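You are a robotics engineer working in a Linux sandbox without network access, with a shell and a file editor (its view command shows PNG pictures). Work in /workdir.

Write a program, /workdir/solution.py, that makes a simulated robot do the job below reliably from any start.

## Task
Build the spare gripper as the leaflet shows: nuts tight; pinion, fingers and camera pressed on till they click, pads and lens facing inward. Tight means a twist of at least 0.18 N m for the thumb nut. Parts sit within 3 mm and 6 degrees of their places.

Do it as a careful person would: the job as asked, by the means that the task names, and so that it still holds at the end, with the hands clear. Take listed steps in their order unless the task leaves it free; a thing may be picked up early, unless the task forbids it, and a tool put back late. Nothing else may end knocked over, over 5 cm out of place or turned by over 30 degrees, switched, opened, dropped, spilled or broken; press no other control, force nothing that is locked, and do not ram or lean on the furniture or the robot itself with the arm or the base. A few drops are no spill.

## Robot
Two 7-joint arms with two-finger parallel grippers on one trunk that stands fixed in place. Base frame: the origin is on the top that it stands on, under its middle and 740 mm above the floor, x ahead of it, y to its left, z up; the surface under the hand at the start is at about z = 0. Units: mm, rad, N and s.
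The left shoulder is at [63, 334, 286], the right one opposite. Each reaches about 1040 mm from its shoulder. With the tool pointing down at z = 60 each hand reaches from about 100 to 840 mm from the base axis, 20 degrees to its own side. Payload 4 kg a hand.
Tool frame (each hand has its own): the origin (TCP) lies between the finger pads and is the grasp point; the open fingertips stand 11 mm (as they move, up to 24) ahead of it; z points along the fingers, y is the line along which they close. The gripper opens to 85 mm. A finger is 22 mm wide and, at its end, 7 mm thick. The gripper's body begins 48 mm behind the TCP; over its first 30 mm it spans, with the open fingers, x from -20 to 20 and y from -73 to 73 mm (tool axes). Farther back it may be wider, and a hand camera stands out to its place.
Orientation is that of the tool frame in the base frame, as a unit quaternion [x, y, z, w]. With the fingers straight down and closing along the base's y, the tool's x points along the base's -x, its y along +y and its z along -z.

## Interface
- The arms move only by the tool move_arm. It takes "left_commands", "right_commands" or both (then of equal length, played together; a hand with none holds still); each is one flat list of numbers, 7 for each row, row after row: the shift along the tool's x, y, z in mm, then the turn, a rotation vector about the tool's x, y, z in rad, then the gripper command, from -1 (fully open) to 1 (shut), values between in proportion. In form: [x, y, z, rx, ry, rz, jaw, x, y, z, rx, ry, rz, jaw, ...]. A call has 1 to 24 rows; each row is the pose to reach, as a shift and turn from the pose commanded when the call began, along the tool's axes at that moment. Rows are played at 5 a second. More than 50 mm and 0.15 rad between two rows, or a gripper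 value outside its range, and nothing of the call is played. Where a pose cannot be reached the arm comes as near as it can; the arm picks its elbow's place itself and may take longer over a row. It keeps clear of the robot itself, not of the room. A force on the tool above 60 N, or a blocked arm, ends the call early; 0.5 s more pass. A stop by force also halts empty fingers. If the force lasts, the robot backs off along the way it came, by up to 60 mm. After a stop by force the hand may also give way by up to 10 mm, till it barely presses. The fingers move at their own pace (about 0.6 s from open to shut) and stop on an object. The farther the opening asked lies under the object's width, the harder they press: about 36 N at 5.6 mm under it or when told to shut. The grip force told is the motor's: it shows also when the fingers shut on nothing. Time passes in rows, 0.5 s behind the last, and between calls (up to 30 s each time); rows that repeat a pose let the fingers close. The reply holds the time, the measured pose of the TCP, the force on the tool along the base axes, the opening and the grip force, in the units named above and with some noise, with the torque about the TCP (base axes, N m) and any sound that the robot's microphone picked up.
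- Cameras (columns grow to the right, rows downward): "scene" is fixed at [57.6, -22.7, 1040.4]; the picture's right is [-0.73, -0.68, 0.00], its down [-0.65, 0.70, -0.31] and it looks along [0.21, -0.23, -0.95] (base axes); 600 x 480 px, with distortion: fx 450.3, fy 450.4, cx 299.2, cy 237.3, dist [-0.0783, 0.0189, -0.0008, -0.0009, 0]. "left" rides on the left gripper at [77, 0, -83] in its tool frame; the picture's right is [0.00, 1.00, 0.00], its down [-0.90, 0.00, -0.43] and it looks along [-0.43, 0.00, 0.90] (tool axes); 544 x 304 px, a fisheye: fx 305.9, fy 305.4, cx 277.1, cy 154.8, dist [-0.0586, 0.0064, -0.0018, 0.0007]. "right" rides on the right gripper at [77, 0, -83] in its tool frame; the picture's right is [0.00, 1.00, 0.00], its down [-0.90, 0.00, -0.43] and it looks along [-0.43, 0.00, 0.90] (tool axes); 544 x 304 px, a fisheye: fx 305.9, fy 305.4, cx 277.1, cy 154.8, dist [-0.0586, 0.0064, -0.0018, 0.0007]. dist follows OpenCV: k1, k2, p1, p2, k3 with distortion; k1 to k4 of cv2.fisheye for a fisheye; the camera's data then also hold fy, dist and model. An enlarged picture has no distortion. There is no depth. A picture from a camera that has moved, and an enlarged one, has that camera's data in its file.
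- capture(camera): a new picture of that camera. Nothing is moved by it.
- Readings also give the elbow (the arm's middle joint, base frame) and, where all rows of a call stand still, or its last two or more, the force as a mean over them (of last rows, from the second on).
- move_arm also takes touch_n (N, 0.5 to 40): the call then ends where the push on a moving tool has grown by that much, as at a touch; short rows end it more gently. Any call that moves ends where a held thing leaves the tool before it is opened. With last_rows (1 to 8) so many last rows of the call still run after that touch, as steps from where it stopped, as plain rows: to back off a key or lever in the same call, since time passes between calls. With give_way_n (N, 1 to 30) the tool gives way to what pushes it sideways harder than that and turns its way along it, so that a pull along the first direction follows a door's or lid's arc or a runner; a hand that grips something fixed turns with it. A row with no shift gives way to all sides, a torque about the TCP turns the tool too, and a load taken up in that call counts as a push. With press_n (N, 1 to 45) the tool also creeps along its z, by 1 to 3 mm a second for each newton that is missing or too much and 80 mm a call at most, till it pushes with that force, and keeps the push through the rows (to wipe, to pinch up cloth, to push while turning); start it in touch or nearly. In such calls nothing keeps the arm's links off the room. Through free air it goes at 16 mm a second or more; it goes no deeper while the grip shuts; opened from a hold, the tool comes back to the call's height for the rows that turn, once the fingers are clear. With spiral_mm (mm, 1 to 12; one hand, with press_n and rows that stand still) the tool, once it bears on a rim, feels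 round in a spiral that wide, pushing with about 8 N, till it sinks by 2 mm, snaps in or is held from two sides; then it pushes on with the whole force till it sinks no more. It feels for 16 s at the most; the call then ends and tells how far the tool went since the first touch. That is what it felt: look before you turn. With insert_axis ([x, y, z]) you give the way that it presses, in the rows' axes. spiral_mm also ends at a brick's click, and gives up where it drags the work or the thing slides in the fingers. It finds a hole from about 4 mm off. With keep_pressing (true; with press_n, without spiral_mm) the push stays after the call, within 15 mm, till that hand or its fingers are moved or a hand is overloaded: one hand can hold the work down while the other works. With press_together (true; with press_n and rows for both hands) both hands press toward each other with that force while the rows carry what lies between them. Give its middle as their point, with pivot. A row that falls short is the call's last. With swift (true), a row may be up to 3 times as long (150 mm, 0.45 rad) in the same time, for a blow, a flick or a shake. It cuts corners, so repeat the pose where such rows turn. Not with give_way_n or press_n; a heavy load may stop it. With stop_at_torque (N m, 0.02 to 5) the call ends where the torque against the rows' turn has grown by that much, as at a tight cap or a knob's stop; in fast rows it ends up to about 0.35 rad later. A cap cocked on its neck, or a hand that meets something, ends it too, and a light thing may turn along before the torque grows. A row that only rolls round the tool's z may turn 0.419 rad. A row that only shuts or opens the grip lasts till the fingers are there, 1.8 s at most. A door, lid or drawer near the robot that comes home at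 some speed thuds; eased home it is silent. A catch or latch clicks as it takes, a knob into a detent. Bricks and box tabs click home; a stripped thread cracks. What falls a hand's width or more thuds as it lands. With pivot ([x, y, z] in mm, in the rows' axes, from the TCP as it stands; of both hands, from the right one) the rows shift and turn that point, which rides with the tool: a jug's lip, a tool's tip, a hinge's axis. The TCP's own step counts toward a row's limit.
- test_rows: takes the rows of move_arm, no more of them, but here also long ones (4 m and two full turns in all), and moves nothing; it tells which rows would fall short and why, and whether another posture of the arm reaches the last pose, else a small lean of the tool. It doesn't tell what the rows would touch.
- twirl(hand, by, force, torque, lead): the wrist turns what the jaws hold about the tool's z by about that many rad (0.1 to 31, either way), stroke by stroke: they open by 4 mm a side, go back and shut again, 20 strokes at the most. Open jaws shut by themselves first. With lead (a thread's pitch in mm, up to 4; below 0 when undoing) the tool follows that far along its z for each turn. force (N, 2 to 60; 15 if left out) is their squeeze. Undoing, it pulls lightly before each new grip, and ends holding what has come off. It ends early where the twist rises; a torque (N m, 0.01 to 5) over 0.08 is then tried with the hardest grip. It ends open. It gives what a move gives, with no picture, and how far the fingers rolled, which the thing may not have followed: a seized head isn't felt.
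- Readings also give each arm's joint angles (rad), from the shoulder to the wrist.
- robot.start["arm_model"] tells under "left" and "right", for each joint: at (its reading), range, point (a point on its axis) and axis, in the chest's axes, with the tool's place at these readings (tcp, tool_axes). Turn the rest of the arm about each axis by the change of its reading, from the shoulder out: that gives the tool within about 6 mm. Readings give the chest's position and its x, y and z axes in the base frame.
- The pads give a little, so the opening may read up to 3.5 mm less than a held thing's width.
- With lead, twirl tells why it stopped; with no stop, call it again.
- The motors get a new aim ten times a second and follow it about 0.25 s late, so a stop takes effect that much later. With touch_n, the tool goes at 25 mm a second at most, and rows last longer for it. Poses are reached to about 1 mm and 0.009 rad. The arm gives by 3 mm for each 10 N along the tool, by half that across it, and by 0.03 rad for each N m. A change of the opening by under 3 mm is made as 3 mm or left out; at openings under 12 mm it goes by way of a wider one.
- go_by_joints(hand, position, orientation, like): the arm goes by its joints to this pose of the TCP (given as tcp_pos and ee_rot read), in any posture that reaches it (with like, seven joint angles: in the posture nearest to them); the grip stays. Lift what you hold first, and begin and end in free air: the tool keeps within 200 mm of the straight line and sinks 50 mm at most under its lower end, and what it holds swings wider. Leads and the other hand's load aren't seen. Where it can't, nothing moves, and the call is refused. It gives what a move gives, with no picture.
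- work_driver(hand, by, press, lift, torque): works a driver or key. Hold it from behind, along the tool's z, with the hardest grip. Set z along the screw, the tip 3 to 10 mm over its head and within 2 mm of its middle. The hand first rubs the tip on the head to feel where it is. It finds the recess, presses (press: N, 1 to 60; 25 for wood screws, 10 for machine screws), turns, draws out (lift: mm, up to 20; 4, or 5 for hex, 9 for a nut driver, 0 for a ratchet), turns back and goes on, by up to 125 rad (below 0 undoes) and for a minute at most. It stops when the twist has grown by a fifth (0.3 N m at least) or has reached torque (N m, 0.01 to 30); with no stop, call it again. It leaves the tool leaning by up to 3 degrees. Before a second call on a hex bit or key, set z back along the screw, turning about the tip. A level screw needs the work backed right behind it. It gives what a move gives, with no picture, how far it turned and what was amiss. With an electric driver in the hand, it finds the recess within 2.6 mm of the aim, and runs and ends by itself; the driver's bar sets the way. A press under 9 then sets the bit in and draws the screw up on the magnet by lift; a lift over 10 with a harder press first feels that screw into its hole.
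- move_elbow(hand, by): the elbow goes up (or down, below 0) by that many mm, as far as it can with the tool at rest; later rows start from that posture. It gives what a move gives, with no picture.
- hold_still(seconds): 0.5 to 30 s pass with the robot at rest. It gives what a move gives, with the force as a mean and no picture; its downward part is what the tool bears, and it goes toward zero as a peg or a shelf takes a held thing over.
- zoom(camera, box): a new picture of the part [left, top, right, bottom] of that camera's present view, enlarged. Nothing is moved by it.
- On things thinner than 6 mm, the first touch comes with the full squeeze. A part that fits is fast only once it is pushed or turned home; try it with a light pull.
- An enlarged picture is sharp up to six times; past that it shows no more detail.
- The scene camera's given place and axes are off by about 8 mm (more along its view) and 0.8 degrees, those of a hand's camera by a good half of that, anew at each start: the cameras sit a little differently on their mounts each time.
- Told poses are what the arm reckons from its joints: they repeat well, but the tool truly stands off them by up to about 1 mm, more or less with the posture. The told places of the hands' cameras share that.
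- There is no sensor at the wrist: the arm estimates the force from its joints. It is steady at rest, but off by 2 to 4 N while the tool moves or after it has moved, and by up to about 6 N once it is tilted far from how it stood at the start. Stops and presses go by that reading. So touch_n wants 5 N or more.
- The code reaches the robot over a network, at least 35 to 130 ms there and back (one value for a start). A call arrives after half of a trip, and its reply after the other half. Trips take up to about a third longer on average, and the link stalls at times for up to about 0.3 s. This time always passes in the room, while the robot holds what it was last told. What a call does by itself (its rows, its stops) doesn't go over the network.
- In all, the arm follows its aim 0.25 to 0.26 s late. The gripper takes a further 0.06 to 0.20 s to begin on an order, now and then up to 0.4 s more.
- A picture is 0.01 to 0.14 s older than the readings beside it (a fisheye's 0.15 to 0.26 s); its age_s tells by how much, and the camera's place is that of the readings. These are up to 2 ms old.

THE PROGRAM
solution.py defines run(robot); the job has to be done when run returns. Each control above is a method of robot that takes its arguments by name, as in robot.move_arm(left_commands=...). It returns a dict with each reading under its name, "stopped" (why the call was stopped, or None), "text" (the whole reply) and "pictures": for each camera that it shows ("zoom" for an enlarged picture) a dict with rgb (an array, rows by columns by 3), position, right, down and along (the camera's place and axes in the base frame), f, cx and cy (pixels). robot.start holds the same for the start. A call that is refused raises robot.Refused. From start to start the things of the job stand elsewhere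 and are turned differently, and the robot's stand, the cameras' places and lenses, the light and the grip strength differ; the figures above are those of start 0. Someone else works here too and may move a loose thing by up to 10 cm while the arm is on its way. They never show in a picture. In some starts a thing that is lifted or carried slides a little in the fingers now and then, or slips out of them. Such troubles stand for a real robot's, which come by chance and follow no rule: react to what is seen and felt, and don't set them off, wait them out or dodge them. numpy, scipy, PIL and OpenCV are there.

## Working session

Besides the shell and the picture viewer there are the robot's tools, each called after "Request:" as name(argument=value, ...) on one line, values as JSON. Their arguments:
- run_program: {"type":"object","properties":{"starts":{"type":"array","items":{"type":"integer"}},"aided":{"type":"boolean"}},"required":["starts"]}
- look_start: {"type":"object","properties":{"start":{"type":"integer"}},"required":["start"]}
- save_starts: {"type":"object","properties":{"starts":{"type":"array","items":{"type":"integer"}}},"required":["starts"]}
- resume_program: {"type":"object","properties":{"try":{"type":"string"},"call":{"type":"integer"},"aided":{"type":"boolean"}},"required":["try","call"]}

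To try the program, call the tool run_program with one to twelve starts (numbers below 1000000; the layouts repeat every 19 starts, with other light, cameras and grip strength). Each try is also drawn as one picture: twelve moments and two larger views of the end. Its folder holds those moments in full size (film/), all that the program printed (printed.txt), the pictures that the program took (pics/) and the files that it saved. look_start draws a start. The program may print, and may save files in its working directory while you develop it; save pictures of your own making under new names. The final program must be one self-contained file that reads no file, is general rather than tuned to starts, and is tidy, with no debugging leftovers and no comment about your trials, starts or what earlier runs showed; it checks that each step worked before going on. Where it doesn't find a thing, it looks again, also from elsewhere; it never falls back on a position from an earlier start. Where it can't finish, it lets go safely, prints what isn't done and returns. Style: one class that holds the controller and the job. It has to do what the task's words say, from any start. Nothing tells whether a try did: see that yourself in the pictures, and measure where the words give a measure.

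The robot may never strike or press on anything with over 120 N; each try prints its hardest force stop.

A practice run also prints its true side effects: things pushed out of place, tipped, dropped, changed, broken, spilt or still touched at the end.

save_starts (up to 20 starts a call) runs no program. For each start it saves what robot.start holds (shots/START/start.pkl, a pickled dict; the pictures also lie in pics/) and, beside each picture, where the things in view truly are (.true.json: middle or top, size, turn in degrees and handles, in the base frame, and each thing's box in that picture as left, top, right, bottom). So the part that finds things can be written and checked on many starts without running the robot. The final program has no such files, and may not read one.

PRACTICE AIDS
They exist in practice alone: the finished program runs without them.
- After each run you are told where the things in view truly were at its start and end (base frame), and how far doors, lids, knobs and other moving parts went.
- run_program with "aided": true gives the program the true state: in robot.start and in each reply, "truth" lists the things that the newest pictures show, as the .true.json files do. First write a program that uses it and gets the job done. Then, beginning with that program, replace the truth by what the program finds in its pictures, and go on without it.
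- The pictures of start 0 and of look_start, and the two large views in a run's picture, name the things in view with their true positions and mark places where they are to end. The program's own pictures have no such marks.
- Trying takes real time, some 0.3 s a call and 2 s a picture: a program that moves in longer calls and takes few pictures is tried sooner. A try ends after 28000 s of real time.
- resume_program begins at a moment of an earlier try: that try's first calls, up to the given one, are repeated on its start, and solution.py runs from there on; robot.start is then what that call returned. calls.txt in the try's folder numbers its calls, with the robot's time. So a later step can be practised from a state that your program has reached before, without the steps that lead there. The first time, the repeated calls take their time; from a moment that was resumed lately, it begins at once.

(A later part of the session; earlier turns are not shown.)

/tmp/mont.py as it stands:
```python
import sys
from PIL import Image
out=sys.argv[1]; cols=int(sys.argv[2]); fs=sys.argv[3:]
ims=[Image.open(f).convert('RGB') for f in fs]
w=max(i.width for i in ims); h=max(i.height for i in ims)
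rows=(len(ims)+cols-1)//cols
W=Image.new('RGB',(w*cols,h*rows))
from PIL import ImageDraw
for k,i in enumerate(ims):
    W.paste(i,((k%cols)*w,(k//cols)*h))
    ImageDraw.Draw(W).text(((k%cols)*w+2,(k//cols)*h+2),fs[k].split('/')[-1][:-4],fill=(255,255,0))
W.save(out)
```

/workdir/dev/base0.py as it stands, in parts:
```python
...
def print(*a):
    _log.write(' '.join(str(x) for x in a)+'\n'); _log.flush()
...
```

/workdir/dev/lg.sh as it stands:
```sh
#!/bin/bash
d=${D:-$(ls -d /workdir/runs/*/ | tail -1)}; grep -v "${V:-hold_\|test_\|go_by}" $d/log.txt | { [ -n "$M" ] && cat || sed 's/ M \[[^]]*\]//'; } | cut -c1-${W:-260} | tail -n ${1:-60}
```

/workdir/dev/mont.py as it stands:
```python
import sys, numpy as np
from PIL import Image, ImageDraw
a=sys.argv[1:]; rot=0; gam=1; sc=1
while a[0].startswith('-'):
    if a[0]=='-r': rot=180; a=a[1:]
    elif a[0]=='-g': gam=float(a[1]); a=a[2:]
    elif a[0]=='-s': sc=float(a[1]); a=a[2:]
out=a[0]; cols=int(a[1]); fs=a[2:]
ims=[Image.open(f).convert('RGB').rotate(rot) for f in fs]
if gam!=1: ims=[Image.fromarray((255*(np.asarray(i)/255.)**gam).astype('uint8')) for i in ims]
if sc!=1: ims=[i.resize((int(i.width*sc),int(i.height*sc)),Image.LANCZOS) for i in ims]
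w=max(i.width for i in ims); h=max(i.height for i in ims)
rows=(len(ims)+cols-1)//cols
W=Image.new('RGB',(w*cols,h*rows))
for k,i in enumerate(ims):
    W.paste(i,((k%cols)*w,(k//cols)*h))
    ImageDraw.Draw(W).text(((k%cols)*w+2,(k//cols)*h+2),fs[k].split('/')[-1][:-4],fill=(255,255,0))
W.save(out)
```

Request:
run_program(starts=[1,0,3,16], aided=true)

```text
start 1: the program ran to its end; ended at 272 s after 204 calls; force stops 0; side effects: none; picture: runs/017_start1/film.png
truly, at the start (base frame, mm): servo motor middle [459.0, 106.0, 23.0], turned 30.0 degrees; toothed rack middle [406.0, -91.0, 20.0], turned -168.0 degrees; toothed rack middle [153.0, 181.0, 22.0], turned 135.0 degrees; slotted cover middle [337.0, -260.0, 21.0], turned -90.0 degrees; camera bracket middle [257.0, -310.0, 47.0], turned -90.0 degrees; thumb nut middle [418.0, 213.0, 8.0], turned -100.0 degrees; gripper finger middle [127.0, -128.0, 10.0], turned 131.0 degrees; thumb nut middle [275.0, 229.0, 8.0], turned -124.0 degrees; gripper finger middle [470.0, -200.0, 10.0], turned -169.0 degrees; brass pinion middle [363.0, 92.0, 11.0], turned 161.0 degrees; wrist camera middle [261.0, -240.0, 21.0], turned -129.0 degrees; gripper leaflet middle [650.0, -180.0, 133.0], turned -98.0 degrees; small peg board middle [262.0, 291.0, 79.0], turned 180.0 degrees; gripper housing middle [249.0, -70.0, 47.0], turned -90.0 degrees
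truly, at the end (base frame, mm): servo motor middle [237.0, -70.0, 47.0], turned 91.0 degrees; toothed rack middle [406.0, -91.0, 20.0], turned -168.0 degrees; toothed rack middle [153.0, 181.0, 22.0], turned 135.0 degrees; slotted cover middle [337.0, -260.0, 21.0], turned -90.0 degrees; camera bracket middle [257.0, -310.0, 47.0], turned -90.0 degrees; thumb nut middle [418.0, 213.0, 8.0], turned -100.0 degrees; gripper finger middle [127.0, -128.0, 10.0], turned 131.0 degrees; thumb nut middle [275.0, 229.0, 8.0], turned -124.0 degrees; gripper finger middle [470.0, -200.0, 10.0], turned -169.0 degrees; brass pinion middle [237.0, -70.0, 67.0], turned 165.0 degrees; wrist camera middle [261.0, -240.0, 21.0], turned -129.0 degrees; gripper housing middle [250.0, -70.0, 47.0], turned -90.0 degrees; small peg board middle [262.0, 291.0, 79.0], turned 180.0 degrees; stand foot middle [246.0, 550.0, 21.0], turned -90.0 degrees; hexagon plug middle [211.0, 398.0, 18.0], turned -90.0 degrees; hexagon plug middle [301.0, 398.0, 18.0], turned -90.0 degrees
pinion: the pinion sits 3.6 mm off
pinion: the pinion sits 3.7 mm off
pinion: the pinion sits 3.1 mm off

start 0: the program ran to its end; ended at 204 s after 108 calls; force stops 0; side effects: g pinion is still touched; picture: runs/017_start0/film.png
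truly, at the start (base frame, mm): servo motor middle [138.0, -155.0, 26.0], turned -90.0 degrees; toothed rack middle [440.0, -404.0, 16.0], turned -98.0 degrees; toothed rack middle [387.0, -90.0, 20.0], turned 56.0 degrees; slotted cover middle [337.0, -360.0, 21.0], turned -90.0 degrees; camera bracket middle [257.0, -410.0, 47.0], turned -90.0 degrees; thumb nut middle [101.0, 81.0, 8.0], turned -44.0 degrees; gripper finger middle [191.0, -482.0, 13.0], turned -150.0 degrees; thumb nut middle [69.0, -137.0, 8.0], turned -160.0 degrees; gripper finger middle [265.0, -324.0, 16.0], turned 143.0 degrees; brass pinion middle [378.0, 61.0, 9.0], turned 134.0 degrees; wrist camera middle [424.0, -261.0, 15.0], turned -161.0 degrees; gripper leaflet middle [586.0, -92.0, 133.0], turned -97.0 degrees; small peg board middle [262.0, 191.0, 79.0], turned 180.0 degrees; gripper housing middle [249.0, -170.0, 47.0], turned -90.0 degrees
truly, at the end (base frame, mm): servo motor middle [237.0, -170.0, 47.0], turned -90.0 degrees; toothed rack middle [440.0, -404.0, 16.0], turned -98.0 degrees; toothed rack middle [387.0, -90.0, 20.0], turned 56.0 degrees; slotted cover middle [337.0, -360.0, 21.0], turned -90.0 degrees; camera bracket middle [257.0, -410.0, 47.0], turned -90.0 degrees; thumb nut middle [101.0, 81.0, 8.0], turned -44.0 degrees; gripper finger middle [191.0, -482.0, 13.0], turned -150.0 degrees; thumb nut middle [69.0, -137.0, 8.0], turned -160.0 degrees; gripper finger middle [265.0, -324.0, 16.0], turned 143.0 degrees; brass pinion middle [236.0, -167.0, 120.0], turned 65.0 degrees; wrist camera middle [424.0, -261.0, 15.0], turned -161.0 degrees; gripper housing middle [250.0, -170.0, 47.0], turned -90.0 degrees; gripper leaflet middle [586.0, -92.0,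 133.0], turned -97.0 degrees; small peg board middle [262.0, 191.0, 79.0], turned 180.0 degrees; hexagon plug middle [301.0, 238.0, 18.0], turned -90.0 degrees
pinion: the pinion does not go in
pinion: no place to set the pinion down
pinion: no place to set the pinion down

start 3: the program ran to its end; ended at 148 s after 91 calls; force stops 0; side effects: g motor is still touched; picture: runs/017_start3/film.png
truly, at the start (base frame, mm): servo motor middle [403.0, -278.0, 23.0], turned 96.0 degrees; toothed rack middle [-26.0, -158.0, 16.0], turned -25.0 degrees; toothed rack middle [360.0, -471.0, 19.0], turned -27.0 degrees; slotted cover middle [287.0, -610.0, 21.0], turned -90.0 degrees; camera bracket middle [207.0, -660.0, 47.0], turned -90.0 degrees; thumb nut middle [-29.0, -322.0, 8.0], turned -178.0 degrees; gripper finger middle [282.0, -732.0, 10.0], turned -133.0 degrees; thumb nut middle [262.0, -240.0, 14.0], turned 172.0 degrees; gripper finger middle [306.0, -342.0, 16.0], turned -121.0 degrees; brass pinion middle [332.0, -402.0, 8.0], turned 150.0 degrees; wrist camera middle [433.0, -608.0, 15.0], turned 49.0 degrees; small peg board middle [212.0, -59.0, 79.0], turned 180.0 degrees; stand leaflet middle [641.0, 200.0, 133.0], turned -90.0 degrees; hexagon plug middle [251.0, -12.0, 18.0], turned -90.0 degrees; hexagon plug middle [251.0, 48.0, 18.0], turned -90.0 degrees; gripper leaflet middle [564.0, -320.0, 133.0], turned -84.0 degrees
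truly, at the end (base frame, mm): servo motor middle [151.0, -179.0, 29.0], turned -180.0 degrees; toothed rack middle [-26.0, -158.0, 16.0], turned -25.0 degrees; toothed rack middle [360.0, -471.0, 19.0], turned -27.0 degrees; slotted cover middle [287.0, -610.0, 21.0], turned -90.0 degrees; camera bracket middle [207.0, -660.0, 47.0], turned -90.0 degrees; thumb nut middle [-29.0, -322.0, 8.0], turned -178.0 degrees; gripper finger middle [282.0, -732.0, 10.0], turned -133.0 degrees; thumb nut middle [262.0, -240.0, 14.0], turned 172.0 degrees; gripper finger middle [306.0, -342.0, 16.0], turned -121.0 degrees; brass pinion middle [332.0, -402.0, 8.0], turned 150.0 degrees; wrist camera middle [433.0, -608.0, 15.0], turned 49.0 degrees; small peg board middle [212.0, -59.0, 79.0], turned 180.0 degrees; hexagon plug middle [251.0, -12.0, 18.0], turned -90.0 degrees; hexagon plug middle [161.0, 48.0, 18.0], turned -90.0 degrees; gripper housing middle [200.0, -420.0, 47.0], turned -90.0 degrees; hexagon plug middle [251.0, 48.0, 18.0], turned -90.0 degrees
motor: the motor does not go in
motor: the spot for setting down is not free
motor: the spot for setting down is not free

start 16: the program ran to its end; ended at 176 s after 94 calls; force stops 0; side effects: g motor is still touched; picture: runs/017_start16/film.png
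truly, at the start (base frame, mm): servo motor middle [440.0, -65.0, 23.0], turned 64.0 degrees; toothed rack middle [254.0, 111.0, 22.0], turned 64.0 degrees; toothed rack middle [438.0, 151.0, 16.0], turned -132.0 degrees; slotted cover middle [337.0, -260.0, 21.0], turned -90.0 degrees; camera bracket middle [257.0, -310.0, 47.0], turned -90.0 degrees; thumb nut middle [122.0, 13.0, 8.0], turned -18.0 degrees; gripper finger middle [132.0, -129.0, 14.0], turned -63.0 degrees; thumb nut middle [408.0, 274.0, 8.0], turned -81.0 degrees; gripper finger middle [211.0, -257.0, 16.0], turned 70.0 degrees; brass pinion middle [472.0, 49.0, 5.0], turned -170.0 degrees; wrist camera middle [173.0, -434.0, 15.0], turned -165.0 degrees; gripper leaflet middle [625.0, -18.0, 133.0], turned -89.0 degrees; gripper housing middle [249.0, -70.0, 47.0], turned -90.0 degrees
truly, at the end (base frame, mm): servo motor middle [418.0, -145.0, 23.0], turned 1.0 degrees; toothed rack middle [254.0, 111.0, 22.0], turned 64.0 degrees; toothed rack middle [438.0, 151.0, 16.0], turned -132.0 degrees; slotted cover middle [337.0, -260.0, 21.0], turned -90.0 degrees; camera bracket middle [257.0, -310.0, 47.0], turned -90.0 degrees; thumb nut middle [122.0, 13.0, 8.0], turned -18.0 degrees; gripper finger middle [132.0, -129.0, 14.0], turned -63.0 degrees; thumb nut middle [408.0, 274.0, 8.0], turned -81.0 degrees; gripper finger middle [211.0, -257.0, 16.0], turned 70.0 degrees; brass pinion middle [472.0, 49.0, 5.0], turned -170.0 degrees; wrist camera middle [173.0, -434.0, 15.0], turned -165.0 degrees; gripper housing middle [249.0, -70.0, 47.0], turned -90.0 degrees; gripper leaflet middle [625.0, -18.0, 133.0], turned -89.0 degrees; small peg board middle [262.0, 291.0, 79.0], turned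 180.0 degrees; stand foot middle [246.0, 550.0, 21.0], turned -90.0 degrees; hexagon plug middle [211.0, 398.0, 18.0], turned -90.0 degrees
motor: the right arm was stopped on its way: stopped (right hand): the held thing left the tool; the commanded pose is now the measured one
motor: the jaws did not close on the motor as planned
motor: the hand met something on its way down
```

```bash
cd /workdir && D=runs/017_start1 W=200 dev/lg.sh 400 | grep -v "^  #.* move_ . \[" | sed -n 1,75p
```

```text
['motor', 'rack', 'rack', 'cover', 'bracket', 'nut', 'finger', 'nut', 'finger', 'pinion', 'camera']
  #1 1.20 move_ l  [-146.6  301.1  296. ] lean 0 F [0.0, 0.0, 0.0] w 24.90 g 0.00  
  #4 3.70 move_ l  [-146.6  301.1  296. ] lean 0 F [0.0, 0.0, 0.0] w 54.80 g 0.00  
  #7 6.20 move_ l  [-146.6  301.1  296. ] lean 0 F [0.0, 0.0, 0.0] w 84.70 g 0.00  
calib 0.85 [ 0.54  1.24  1.94 -0.06 -0.05  0.11]
  #11 9.70 move_ r  [366.  209.5 330.5] lean 0 F [0.1, -0.1, 0.0] w 25.50 g 0.10  
  #14 12.20 move_ r  [366.  209.5 330.5] lean 0 F [0.1, -0.2, 0.0] w 55.70 g 0.10  
  #17 14.60 move_ r  [366.  209.5 330.4] lean 0 F [0.2, -0.2, 0.0] w 85.30 g 0.00  
calib 0.82 [-2.2  -2.21 -1.01  0.26 -0.13 -0.16]
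fit 1 housing share 0.69 change [ 0.16  0.07 -0.3   0.03  0.04 -0.04]
===== motor
truth [459.0, 106.0, 23.0] 30.00 0 moved 0.00
fit 2 motor share 0.78 change [-0.    0.03 -0.09  0.03 -0.   -0.02]
plan 0.83 right leans 0.45 0.05 w 30 to [-0.  0. 24.] cpu 0.50
  #36 50.80 move_ r  [-176.72  221.35  113.35] lean 0 F [0.2, -1.5, 0.0] w 42.00 g 0.10  
fit 3 motor share 0.74 change [-0.23 -0.1  -0.02  0.15  0.08 -0.05]
  #38 52.00 move_ r  [-176.79  221.43   74.05] lean 0 F [-0.3, -1.0, -0.3] w 42.30 g 0.20  
  #39 54.20 move_ r {'touch_n': 10} [-176.06  221.01   38.15] lean 0 F [-0.4, -1.1, 0.4] w 42.00 g 0.00  
  #40 55.90 move_ r  [-176.06  221.11   38.45] lean 0 F [-0.5, -0.8, 0.3] w 29.90 g 28.40  
  #41 57.90 move_ r  [-176.72  221.25  113.75] lean 0 F [-1.0, 0.2, 0.6] w 29.90 g 28.50  
load 4 share 0.71 [-0.9   0.12  0.88] [0.23 0.3  0.11]
fit 5 housing share 0.79 change [ 0.01 -0.53  0.26 -0.03 -0.   -0.08]
  #47 64.70 move_ r  [ -0.16  -0.15 115.04] lean 0 F [-0.6, -0.8, 0.2] w 29.90 g 29.10  
  #48 68.40 move_ r {'touch_n': 6} [ 0.38  0.25 62.44] lean 0 F [-0.7, -2.4, 0.5] w 29.90 g 28.70  stopped in row 14 (right hand): TOUCH
left [ 0.88  0.45 -0.83]
  #49 69.40 move_ r  [-0.72  0.05 62.44] lean 0 F [-0.1, -0.5, -0.4] w 38.00 g 0.10  
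  #50 70.60 move_ r  [ -0.77  -0.25 137.84] lean 0 F [0.5, -0.2, -0.4] w 38.00 g 0.00  
  #51 72.00 move_ r  [ -0.87   0.05 137.54] lean 0 F [0.0, -1.4, -0.1] w 85.30 g 0.10  
fit 6 housing share 0.75 change [ 0.1  -0.49  0.28 -0.04  0.02 -0.03]
fit 7 motor share 0.84 change [ 0.03  0.06 -0.21 -0.08  0.28  0.05]
fit 8 motor share 0.80 change [ 0.47  0.04 -2.55 -0.1  -0.28  0.07]
fit 9 motor share 0.80 change [ 0.42  0.03 -5.45 -0.11 -0.26  0.09]
CHECK motor [ 0.14  0.1  -0.22] clicked False
SAVED motor call 53
===== pinion
truth [363.0, 92.0, 11.0] 161.00 0 moved 0.00
fit 10 pinion share 0.85 change [ 0.01 -0.01 -0.    0.02 -0.16 -0.01]
plan 0.96 right leans 1.11 0.36 w 26 to [ 0.21  0.12 61.78] cpu 4.52
  #62 89.90 move_ r  [-162.55  128.09  106.86] lean 1 F [-1.2, -1.4, -0.5] w 37.70 g 0.10  
fit 11 pinion share 0.82 change [-0.03 -0.34  0.08  0.06  0.08 -0.12]
  #64 91.30 move_ r  [-162.78  127.7    48.86] lean 1 F [-0.3, -0.7, 1.5] w 37.70 g 0.10  
  #65 92.70 move_ r {'touch_n': 10} [-162.46  126.7    32.16] lean 1 F [-0.7, -0.5, 0.6] w 37.70 g 0.10  
  #66 93.70 move_ r  [-162.46  126.8    32.36] lean 1 F [0.4, -0.2, 0.5] w 25.50 g 29.20  
  #67 95.70 move_ r  [-162.55  128.39  107.66] lean 1 F [-0.2, 0.3, -0.6] w 25.50 g 28.70  
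load 12 share 0.82 [ 0.78 -0.07 -1.09] [-0.71 -0.12 -0.32]
fit 13 housing share 0.78 change [-0.12 -0.29  0.31 -0.02  0.01 -0.05]
fit 14 motor share 0.82 change [-0.11  0.02 -0.   -0.    0.    0.  ]
  #74 101.30 move_ r  [ 1.07  0.24 99.49] lean 1 F [-0.7, -0.8, 0.6] w 25.50 g 28.60  
  #75 102.80 move_ r {'touch_n': 6} [ 0.98  0.64 89.79] lean 1 F [1.0, -0.3, 0.8] w 25.20 g 28.70  stopped in row 4 (right hand): TOUCH
left [-0.18  0.21  3.55]
  #76 105.00 move_ r {'press_n': 8} [ 0.68  0.94 89.59] lean 1 F [0.6, -0.8, 7.3] w 25.20 g 29.00  
left [-0.48  0.51  3.35]
  #77 121.80 move_ r {'press_n': 8, 'spiral_mm': 2.5} [ 1.78  2.24 89.19] lean 1 F [-2.6, 1.4, 4.7] w 24.90 g 28.70  the right tool went since the first touch: [1.0, -1.1, -0.5]
left [0.62 1.81 2.95]
  #78 123.20 move_ r  [ 1.78  2.14 89.19] lean 1 F [-0.6, 0.1, 0.2] w 32.80 g 0.10  
  #79 124.40 move_ r  [  1.63   0.15 140.39] lean 0 F [-0.9, -0.4, -0.8] w 32.80 g 0.10  
  #82 127.00 move_ r  [  0.62   1.85 154.39] lean 0 F [0.0, -1.0, 0.3] w 0.00 g 22.80  
  #83 128.40 move_ r  [  0.86   2.04 103.79] lean 0 F [0.0, -1.6, 0.8] w 0.00 g 23.10  
  #84 129.80 move_ r {'touch_n': 6} [-0.03  2.14 96.49] lean 0 F [-0.9, -0.7, 1.3] w 0.00 g 19.00  stopped in row 3 (right hand): TOUCH
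left [-0.68  0.18  0.67]
  #85 131.60 move_ r {'press_n': 22} [ 0.07  2.14 95.09] lean 0 F [-3.6, -3.8, 23.3] w 0.00 g 19.20  heard: snap
left [-0.58  0.18 -0.73]
  #86 132.80 move_ r  [  1.13   1.45 147.09] lean 0 F [-0.1, 0.2, 0.6] w 0.00 g 23.20  
  #87 134.40 move_ r  [  1.03   1.55 146.79] lean 0 F [-0.2, 0.1, 0.6] w 85.30 g 0.00  
  #88 135.20 move_ r  [  1.03   1.55 146.79] lean 0 F [-0.1, 0.1, 0.6] w 85.30 g 0.10  
fit 15 housing share 0.78 change [-0.39 -0.45  0.27 -0.03  0.01 -0.06]
fit 16 pinion share 0.34 change [-0.13 -0.01 -0.72 -0.06 -0.01  0.87]
fit 17 pinion share 0.86 change [-0.53  0.83  3.38 -0.22 -0.56  2.88]
fit 18 pinion share 0.48 change [ 0.08  0.53  2.18  0.02 -0.2  -1.88]
fit 19 pinion share 0.37 change [ 0.01 -0.08  2.05 -0.05 -0.04  0.09]
fit 20 pinion share 0.86 change [-0.55  0.84  0.44 -0.22 -0.56  2.89]
fit 21 pinion share 0.86 change [-0.46  0.91  0.46 -0.19 -0.56 -3.06]
fit 22 pinion share 0.36 change [-0.02 -0.06 -0.83 -0.03 -0.04  0.14]
fit 23 pinion share 0.44 change [-0.05  0.18 -3.16 -0.04 -0.08 -0.24]
fit 24 pinion share 0.38 change [ 0.09  0.37 -2.93  0.01  0.05 -0.09]
```

```bash
cd /workdir/runs/017_start1 && python ../../dev/mont.py -r /tmp/a.png 3 f012_load_pinion.jpg f014_0_motor.jpg f017_0_pinion.jpg f010_0_pinion.jpg f011_0_pinion.jpg f007_0_motor.jpg && python -c "
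from PIL import Image; print(Image.open('/tmp/a.png').size)"
```

```text
(1632, 1088)
```

View /tmp/a.png

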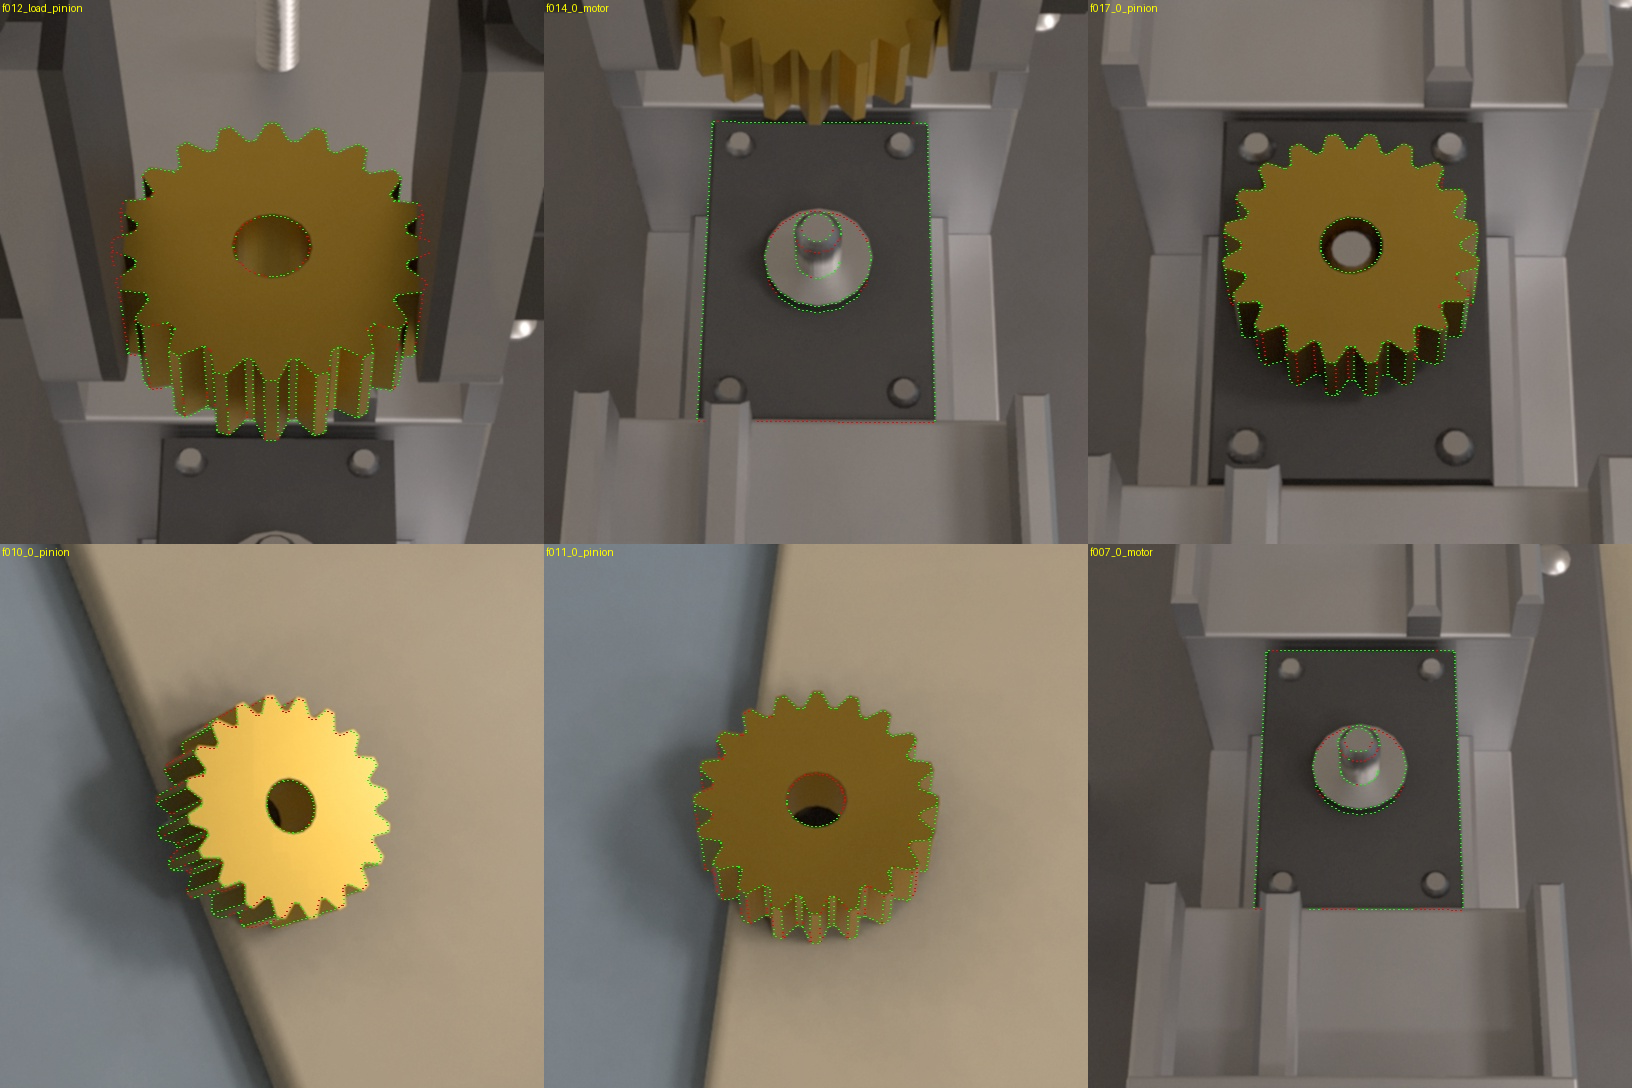

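```bash
cd /workdir && for s in 0; do echo == $s; D=runs/017_start$s W=190 dev/lg.sh 400 | sed -n '/===== pinion/,$p' | head -50; done
```

```text
== 0
===== pinion
truth [378.0, 61.0, 9.0] 134.00 20 moved 0.00
fit 10 pinion share 0.86 change [ 0.01  0.04 -0.01  0.27  0.01  0.04]
plan 1.68 left leans 19.85 0.30 w 26 to [-0.04 -0.08 61.66] cpu 7.34
  #69 130.60 move_ l  [-230.25  149.22  105.4 ] lean 20 F [1.4, 0.4, 0.1] w 37.60 g 0.00  
fit 11 pinion share 0.81 change [ 0.02 -0.05  0.12  0.03 -0.02 -0.03]
  #71 131.90 move_ l  [-230.56  148.72   47.2 ] lean 20 F [0.9, 0.2, -0.3] w 37.60 g 0.00  
  #72 133.30 move_ l {'touch_n': 10} [-230.26  148.92   30.3 ] lean 20 F [1.8, -0.3, 0.0] w 37.60 g 0.00  
  #73 134.40 move_ l  [-230.26  149.12   30.3 ] lean 20 F [2.3, -0.3, -0.2] w 24.80 g 36.10  
  #74 136.40 move_ l  [-230.35  148.92  105.6 ] lean 20 F [1.3, 0.3, -1.5] w 24.80 g 35.90  
load 12 share 0.85 [ 0.76  0.04 -1.02] [-0.68 -0.41  0.41]
fit 13 housing share 0.84 change [ 0.58  0.53 -0.24  0.02 -0.03 -0.12]
fit 14 motor share 0.85 change [ 0.05 -0.22  0.   -0.   -0.   -0.02]
  #81 141.60 move_ l  [-0.96 -1.08 99.99] lean 1 F [0.4, -0.2, 0.1] w 24.80 g 35.90  
  #82 142.70 move_ l {'touch_n': 6} [-1.06 -1.08 98.49] lean 1 F [0.7, 0.2, 0.8] w 24.80 g 36.00  stopped in row 3 (left hand): TOUCH
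left [-0.24 -0.36 11.33]
  #83 144.90 move_ l {'press_n': 8} [-0.96 -0.88 98.49] lean 1 F [-0.1, 2.6, 7.5] w 24.80 g 35.70  
left [-0.14 -0.16 11.33]
  #84 147.80 move_ l {'press_n': 8, 'spiral_mm': 2.5} [ 0.25 -0.28 91.79] lean 1 F [0.5, -0.1, 0.5] w 24.80 g 35.80  the left tool went since the first touch: [0.7, -1.0, -6.8] | stopped in 
left [1.07 0.44 4.63]
  #85 148.70 move_ l  [-0.56 -1.28 99.69] lean 1 F [0.9, 1.1, -0.6] w 24.80 g 36.00  
  #86 149.70 move_ l  [ -0.67  -0.08 143.09] lean 0 F [1.0, -0.3, -0.5] w 24.80 g 35.80  
load 15 share 0.86 [ 0.03  0.   -0.05] [-0.18  0.02 -0.03]
fit 16 housing share 0.85 change [ 0.35  0.7  -0.2   0.02 -0.03 -0.1 ]
fit 17 motor share 0.78 change [-0.5  -0.35  0.   -0.   -0.   -0.11]
  #91 152.30 move_ l  [ -1.43  -1.25 100.05] lean 1 F [0.2, 0.6, 0.0] w 24.80 g 36.10  
  #92 153.80 move_ l {'touch_n': 6} [-0.33 -0.85 91.35] lean 1 F [0.3, 0.5, 1.1] w 24.80 g 35.80  stopped in row 4 (left hand): TOUCH
left [0.99 0.28 4.24]
  #93 156.00 move_ l {'press_n': 8} [-0.23 -0.95 91.15] lean 1 F [-0.3, 0.6, 8.3] w 24.80 g 36.10  
left [1.09 0.18 4.04]
  #94 172.80 move_ l {'press_n': 8, 'spiral_mm': 2.5} [ 1.37 -0.35 91.15] lean 1 F [1.3, 4.8, 7.3] w 24.80 g 35.90  the left tool went since the first touch: [0.6, -1.6, 0.0]
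left [2.69 0.78 4.04]
  #95 173.50 move_ l  [-0.53 -2.95 96.05] lean 1 F [0.9, 0.0, -1.6] w 24.80 g 35.50  
  #96 174.50 move_ l  [ -0.05   0.16 143.35] lean 0 F [0.9, -0.3, -1.0] w 24.80 g 36.00  
load 18 share 0.85 [-0.  0. -0.] [-0.01 -0.15  0.08]
fit 19 housing share 0.84 change [ 0.56  0.57 -0.15  0.01 -0.03 -0.14]
fit 20 motor share 0.85 change [ 0.47  0.54 -0.   -0.   -0.   -0.07]
  #101 177.10 move_ l  [ -0.36  -0.33 100.9 ] lean 1 F [2.3, 0.1, -0.7] w 24.80 g 36.20  
  #102 178.50 move_ l {'touch_n': 6} [-0.15 -0.53 91.3 ] lean 1 F [0.8, 0.7, 1.0] w 24.80 g 36.20  stopped in row 4 (left hand): TOUCH
left [0.74 0.06 4.19]
  #103 180.70 move_ l {'press_n': 8} [ 0.15 -0.43 91.1 ] lean 1 F [0.5, 0.5, 7.0] w 24.80 g 36.20  
left [1.04 0.16 3.99]
  #104 197.40 move_ l {'press_n': 8, 'spiral_mm': 2.5} [ 0.55 -1.73 91.3 ] lean 1 F [3.3, -0.7, 5.4] w 24.80 g 35.70  the left tool went since the first touch: [-1.5, -0.6, 0.0]
left [ 1.44 -1.14  4.19]
  #105 198.20 move_ l  [-1.05 -1.74 95.8 ] lean 1 F [2.3, -3.7, -2.2] w 24.80 g 35.80  
  #106 199.20 move_ l  [ -2.38  -0.94 143.6 ] lean 0 F [0.8, -1.0, -1.2] w 24.80 g 35.70  
TROUBLE pinion: the pinion does not go in
TROUBLE pinion: no place to set the pinion down
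TROUBLE pinion: no place to set the pinion down
real 176.19 22.44
```

```bash
cd /workdir && for s in 3 16; do echo == $s; D=runs/017_start$s W=190 dev/lg.sh 400 | sed -n '/===== motor/,$p' | head -34; done
```

```text
== 3
===== motor
truth [403.0, -278.0, 23.0] 96.00 0 moved 0.00
fit 2 motor share 0.41 change [-0.04 -0.04  0.02 -0.03  0.07  0.05]
plan 3.32 left leans 16.40 15.01 w 30 to [ 0.  0. 24.] cpu 7.01
  #39 63.30 move_ l  [-142.04  210.06  122.68] lean 16 F [0.9, 0.5, 1.2] w 41.40 g 0.10  
fit 3 motor share 0.58 change [ 1.03 -0.07  0.05  0.03 -0.07 -0.03]
  #41 64.30 move_ l  [-143.09  212.32   82.28] lean 16 F [-0.6, -0.1, 0.5] w 41.40 g 0.10  
  #42 66.30 move_ l {'touch_n': 10} [-143.62  213.1    46.98] lean 16 F [-1.0, 1.2, 1.3] w 41.40 g 0.00  
  #43 67.80 move_ l  [-143.42  213.11   47.98] lean 16 F [-0.8, 0.8, 3.1] w 30.30 g 27.20  
  #44 69.70 move_ l  [-142.24  210.15  122.48] lean 16 F [-0.7, 0.6, -1.4] w 30.30 g 26.70  
load 4 share 0.65 [ 0.28  0.28 -0.09] [-0.11 -0.95  0.1 ]
fit 5 housing share 0.60 change [ 0.65  1.08  0.26  0.   -0.01  0.01]
  #50 74.80 move_ l  [  2.57  -0.38 118.56] lean 16 F [-0.3, 0.8, 0.1] w 30.30 g 26.90  
  #51 78.20 move_ l {'touch_n': 6} [ 2.83  0.72 72.36] lean 16 F [0.3, 0.7, 2.5] w 30.30 g 26.50  stopped in row 14 (left hand): TOUCH
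left [-0.1   0.47  5.44]
  #52 80.30 move_ l {'press_n': 8} [ 2.84  0.62 72.26] lean 16 F [0.7, 2.8, 7.2] w 30.30 g 26.50  
left [-0.1   0.37  5.34]
  #53 86.60 move_ l {'press_n': 8, 'spiral_mm': 2.5} [ 2.04  0.4  71.66] lean 17 F [-0.6, -2.1, 0.5] w 30.00 g 26.90  the left tool went since the first touch: [-0.2, 0.8, -0.4] | stopped in
left [-0.9   0.15  4.74]
  #54 88.20 move_ l  [  2.44   0.92 119.76] lean 16 F [-0.3, 0.9, -1.3] w 30.00 g 26.40  
  #55 88.90 move_ l  [  1.89  -1.18 140.56] lean 15 F [0.6, -0.7, -1.4] w 30.00 g 26.70  
load 6 share 0.74 [ 0.17  0.35 -0.5 ] [ 0.02 -0.58 -0.2 ]
fit 7 housing share 0.63 change [ 0.63  1.11  0.38  0.01 -0.01  0.  ]
  #59 91.80 move_ l  [  2.16   0.71 117.94] lean 16 F [-1.3, -0.7, 0.4] w 30.00 g 26.80  
  #60 95.20 move_ l {'touch_n': 6} [ 2.75  0.5  71.64] lean 16 F [-0.3, 1.3, 2.2] w 30.00 g 27.00  stopped in row 14 (left hand): TOUCH
left [-0.01 -0.11  5.29]
  #61 97.40 move_ l {'press_n': 8} [ 2.75  0.5  71.44] lean 17 F [-1.1, 4.0, 7.5] w 30.00 g 26.80  
left [-0.01 -0.11  5.09]
  #62 104.20 move_ l {'press_n': 8, 'spiral_mm': 2.5} [ 2.06  0.28 71.44] lean 18 F [0.6, -0.8, 1.3] w 30.00 g 26.50  the left tool went since the first touch: [-0.1, 0.9, 0.0] | stopped in 
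left [-0.71 -0.32  5.09]
  #63 105.80 move_ l  [  2.06   0.61 118.94] lean 17 F [0.6, -0.1, -1.8] w 30.00 g 26.70  
  #64 106.50 move_ l  [  1.8   -0.79 140.44] lean 15 F [-0.6, -0.4, -1.9] w 30.00 g 26.60  
load 8 share 0.74 [ 0.18  0.21 -0.17] [ 0.14 -0.72  0.1 ]
fit 9 housing share 0.60 change [ 0.53  1.12  0.49  0.01 -0.01 -0.06]
== 16
===== motor
truth [440.0, -65.0, 23.0] 64.00 0 moved 0.00
fit 2 motor share 0.75 change [ 0.1   0.29  0.    0.44 -0.15  0.05]
plan 0.61 right leans 0.13 0.01 w 30 to [ 0.  0. 24.] cpu 0.49
  #36 55.70 move_ r  [ -5.03 204.   114.94] lean 0 F [0.4, 0.6, 0.0] w 42.20 g 0.00  
fit 3 motor share 0.78 change [-0.47 -0.08  0.05  0.05 -0.05 -0.78]
  #38 56.90 move_ r  [ -4.93 204.2   74.24] lean 0 F [0.6, 0.2, 0.8] w 42.20 g 0.00  
  #39 59.00 move_ r {'touch_n': 10} [ -4.12 204.1   39.64] lean 0 F [-0.5, -0.5, 1.0] w 42.20 g 0.00  
  #40 60.30 move_ r  [ -4.22 204.2   39.44] lean 0 F [-0.6, -0.8, 1.2] w 29.90 g 26.70  
  #41 62.30 move_ r  [ -4.93 203.8  114.94] lean 0 F [0.2, 0.0, -2.0] w 29.90 g 27.20  
SWING right [0.749, 0.454, -0.024, 1.925, 0.014, 0.757, 0.546] [0.971, 0.282, -0.0, 2.178, -0.0, 0.682, 0.601] [0.126, -0.344, 0.56, 1.719, 0.182, 1.714, -0.349]
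TROUBLE motor: the right arm was stopped on its way: stopped (right hand): the held thing left the tool; the commanded pose is now the measured one
  #44 66.00 move_ r  [-18.4  114.51 128.54] lean 0 F [-0.6, -0.1, 0.2] w 24.80 g 0.10  
truth [428.0, -61.0, 15.0] 42.00 90 moved 77.74
truth [428.0, -61.0, 15.0] 42.00 90 moved 0.00
fit 4 motor share 0.71 change [-0.01 -0.05 -0.03 -0.27  0.04  0.  ]
plan 5.97 right leans 44.71 45.00 w 44 to [ 20. 180.   0.] cpu 8.67
  #60 117.90 move_ r  [ -1.43 198.19 104.64] lean 45 F [-1.0, -0.1, 1.8] w 56.10 g 0.10  
fit 5 motor share 0.73 change [-0.18  0.15  0.78  0.11 -0.03  0.  ]
  #62 119.00 move_ r  [ -0.73 198.69  64.84] lean 45 F [-1.5, 1.2, 2.6] w 56.10 g 0.10  
  #63 121.00 move_ r {'touch_n': 10} [ -1.13 198.8   30.14] lean 45 F [-1.0, 1.4, 4.2] w 56.10 g 0.30  
  #64 122.20 move_ r  [ -0.63 198.99  30.04] lean 45 F [0.4, 0.3, 2.5] w 0.00 g 22.10  
TROUBLE motor: the jaws did not close on the motor as planned
  #66 124.50 move_ r  [ -0.73 198.89  30.14] lean 45 F [0.5, 0.3, 2.5] w 24.80 g 0.00  
  #67 125.70 move_ r  [ -0.53 199.19  54.94] lean 45 F [-1.2, 0.1, 1.3] w 24.80 g 0.10  
  #68 126.90 move_ r  [  0.07 199.29  79.74] lean 45 F [-1.0, 0.8, 1.1] w 24.80 g 0.10  
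truth [447.0, -110.0, 15.0] 40.00 90 moved 52.38
truth [447.0, -110.0, 15.0] 40.00 90 moved 0.00
fit 6 motor share 0.79 change [ 0.01 -0.05  0.08 -0.21  0.    0.1 ]
plan 6.65 right leans 31.03 60.00 w 44 to [ 60. 180.   0.] cpu 3.52
  #83 158.20 move_ r  [ 45.88 215.06 106.85] lean 31 F [-0.5, -0.4, 1.5] w 56.10 g 0.10  
fit 7 motor share 0.80 change [-0.14  0.03 -0.32 -0.28 -0.12 -0.06]
  #85 159.40 move_ r  [ 45.28 214.76  66.85] lean 31 F [-0.6, -0.1, 2.6] w 56.10 g 0.10  
  #86 161.60 move_ r {'touch_n': 10} [ 45.29 215.16  32.25] lean 31 F [-1.0, 0.1, 2.4] w 56.10 g 0.10  
```

```bash
cd /workdir && grep -h "calib\|^fit 1 " runs/017_start*/log.txt; grep "#53\|#62" runs/017_start3/log.txt | cut -c100-500; grep "#84" runs/017_start0/log.txt | cut -c100-500; cd runs/017_start3;  python ../../dev/mont.py -r -s 0.8 /tmp/a.png 3 f002_0_motor.jpg f002_1_motor.jpg f003_0_motor.jpg f004_load_motor.jpg f005_0_housing.jpg f001_0_housing.jpg
```

```text
calib 0.83 [ 1.68 -0.41  1.88 -0.38 -0.62  0.13]
calib 0.82 [-2.31  4.58  4.09 -0.19 -0.25  0.16]
fit 1 housing share 0.77 change [-0.45 -0.04 -0.55 -0.01  0.05  0.08]
calib 0.85 [ 0.54  1.24  1.94 -0.06 -0.05  0.11]
calib 0.82 [-2.2  -2.21 -1.01  0.26 -0.13 -0.16]
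fit 1 housing share 0.69 change [ 0.16  0.07 -0.3   0.03  0.04 -0.04]
calib 0.76 [-1.06 -0.59 -8.15  0.    0.17 -0.15]
calib 0.84 [-2.46 -2.91 -3.37 -0.15 -0.01  0.11]
fit 1 housing share 0.78 change [-0.92  0.41 -1.24 -0.    0.01  0.04]
calib 0.45 [ 3.67  2.21  2.66 -0.05 -0.02 -0.14]
calib 0.36 [ 5.87 -1.18  2.35 -0.57 -0.51  1.2 ]
fit 1 housing share 0.40 change [ 0.3  -0.8  -2.72  0.01 -0.01 -1.26]
] M [0.21, -0.23, -0.04] w 30.00 g 26.90  the left tool went since the first touch: [-0.2, 0.8, -0.4] | stopped in row 8 (left hand): it sank and bears again, or is held from two sides; the commanded pose is now the measured one
] M [0.0, 0.04, 0.06] w 30.00 g 26.50  the left tool went since the first touch: [-0.1, 0.9, 0.0] | stopped in row 8 (left hand): it sank and bears again, or is held from two sides; the commanded pose is now the measured one
 M [0.05, 0.11, 0.26] w 24.80 g 35.80  the left tool went since the first touch: [0.7, -1.0, -6.8] | stopped in row 8 (left hand): it sank and bears again, or is held from two sides; the commanded pose is now the measured one
```

View /tmp/a.png

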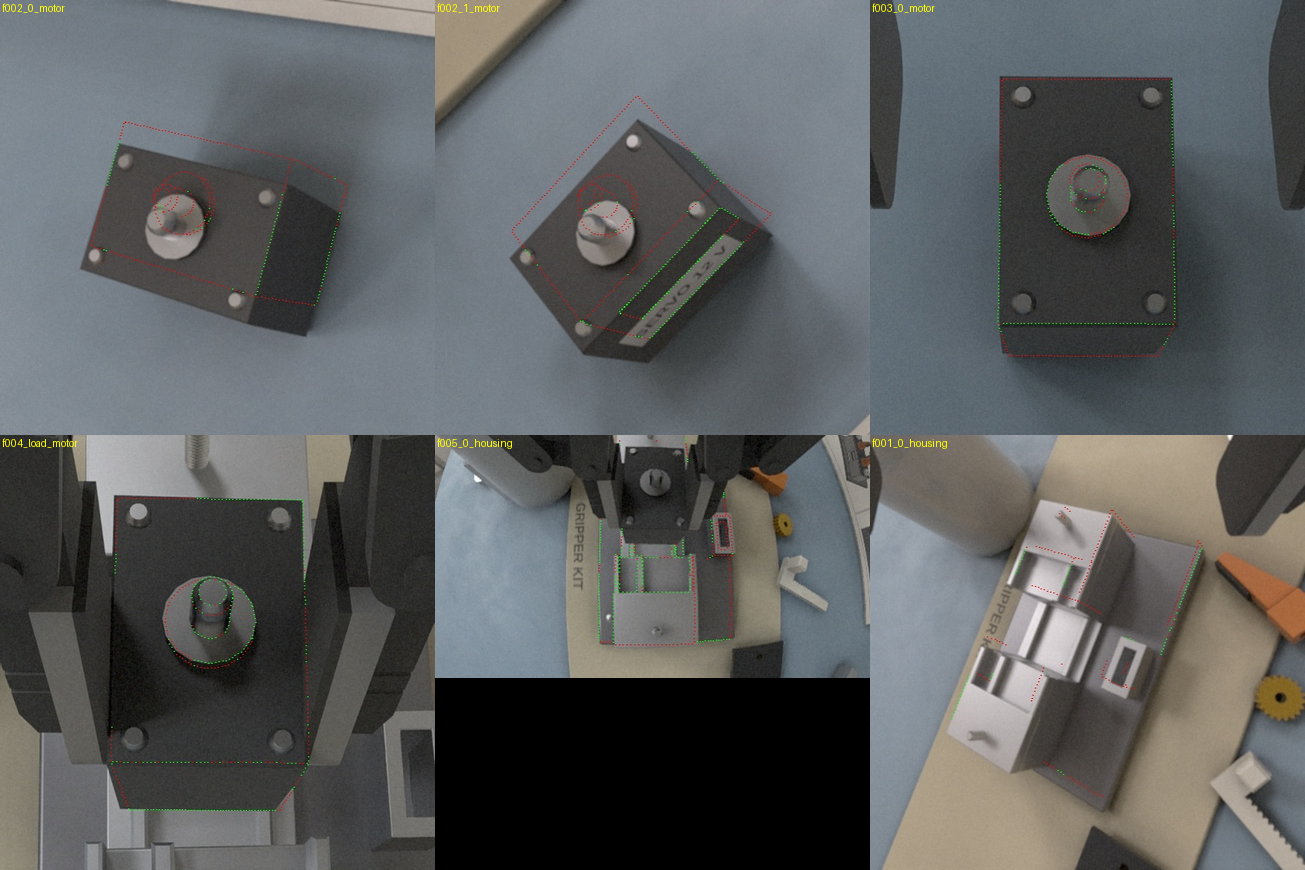

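```bash
cd /workdir/runs/017_start3; ls pics | head -24 | tr '\n' ' '; cat pics/$(ls pics | grep zoom.json | head -1); python ../../dev/mont.py -r -s 0.55 /tmp/a.png 4 $(ls pics/*zoom.png | head -8)
```

```text
000_left.json 000_left.png 000_right.json 000_right.png 000_scene.json 000_scene.png 003_zoom.json 003_zoom.png 006_zoom.json 006_zoom.png 010_zoom.json 010_zoom.png 011_zoom.json 011_zoom.png 015_zoom.json 015_zoom.png 018_zoom.json 018_zoom.png 021_zoom.json 021_zoom.png 022_zoom.json 022_zoom.png 027_zoom.json 027_zoom.png {"position": [381.3, -25.4, 453.8], "right": [0.0001, 1.0, 0.0014], "down": [0.903, -0.0007, 0.4295], "along": [0.4295, 0.0013, -0.903], "f": 954.3, "cx": 272.2, "cy": 67.6, "age_s": 0.194}
```

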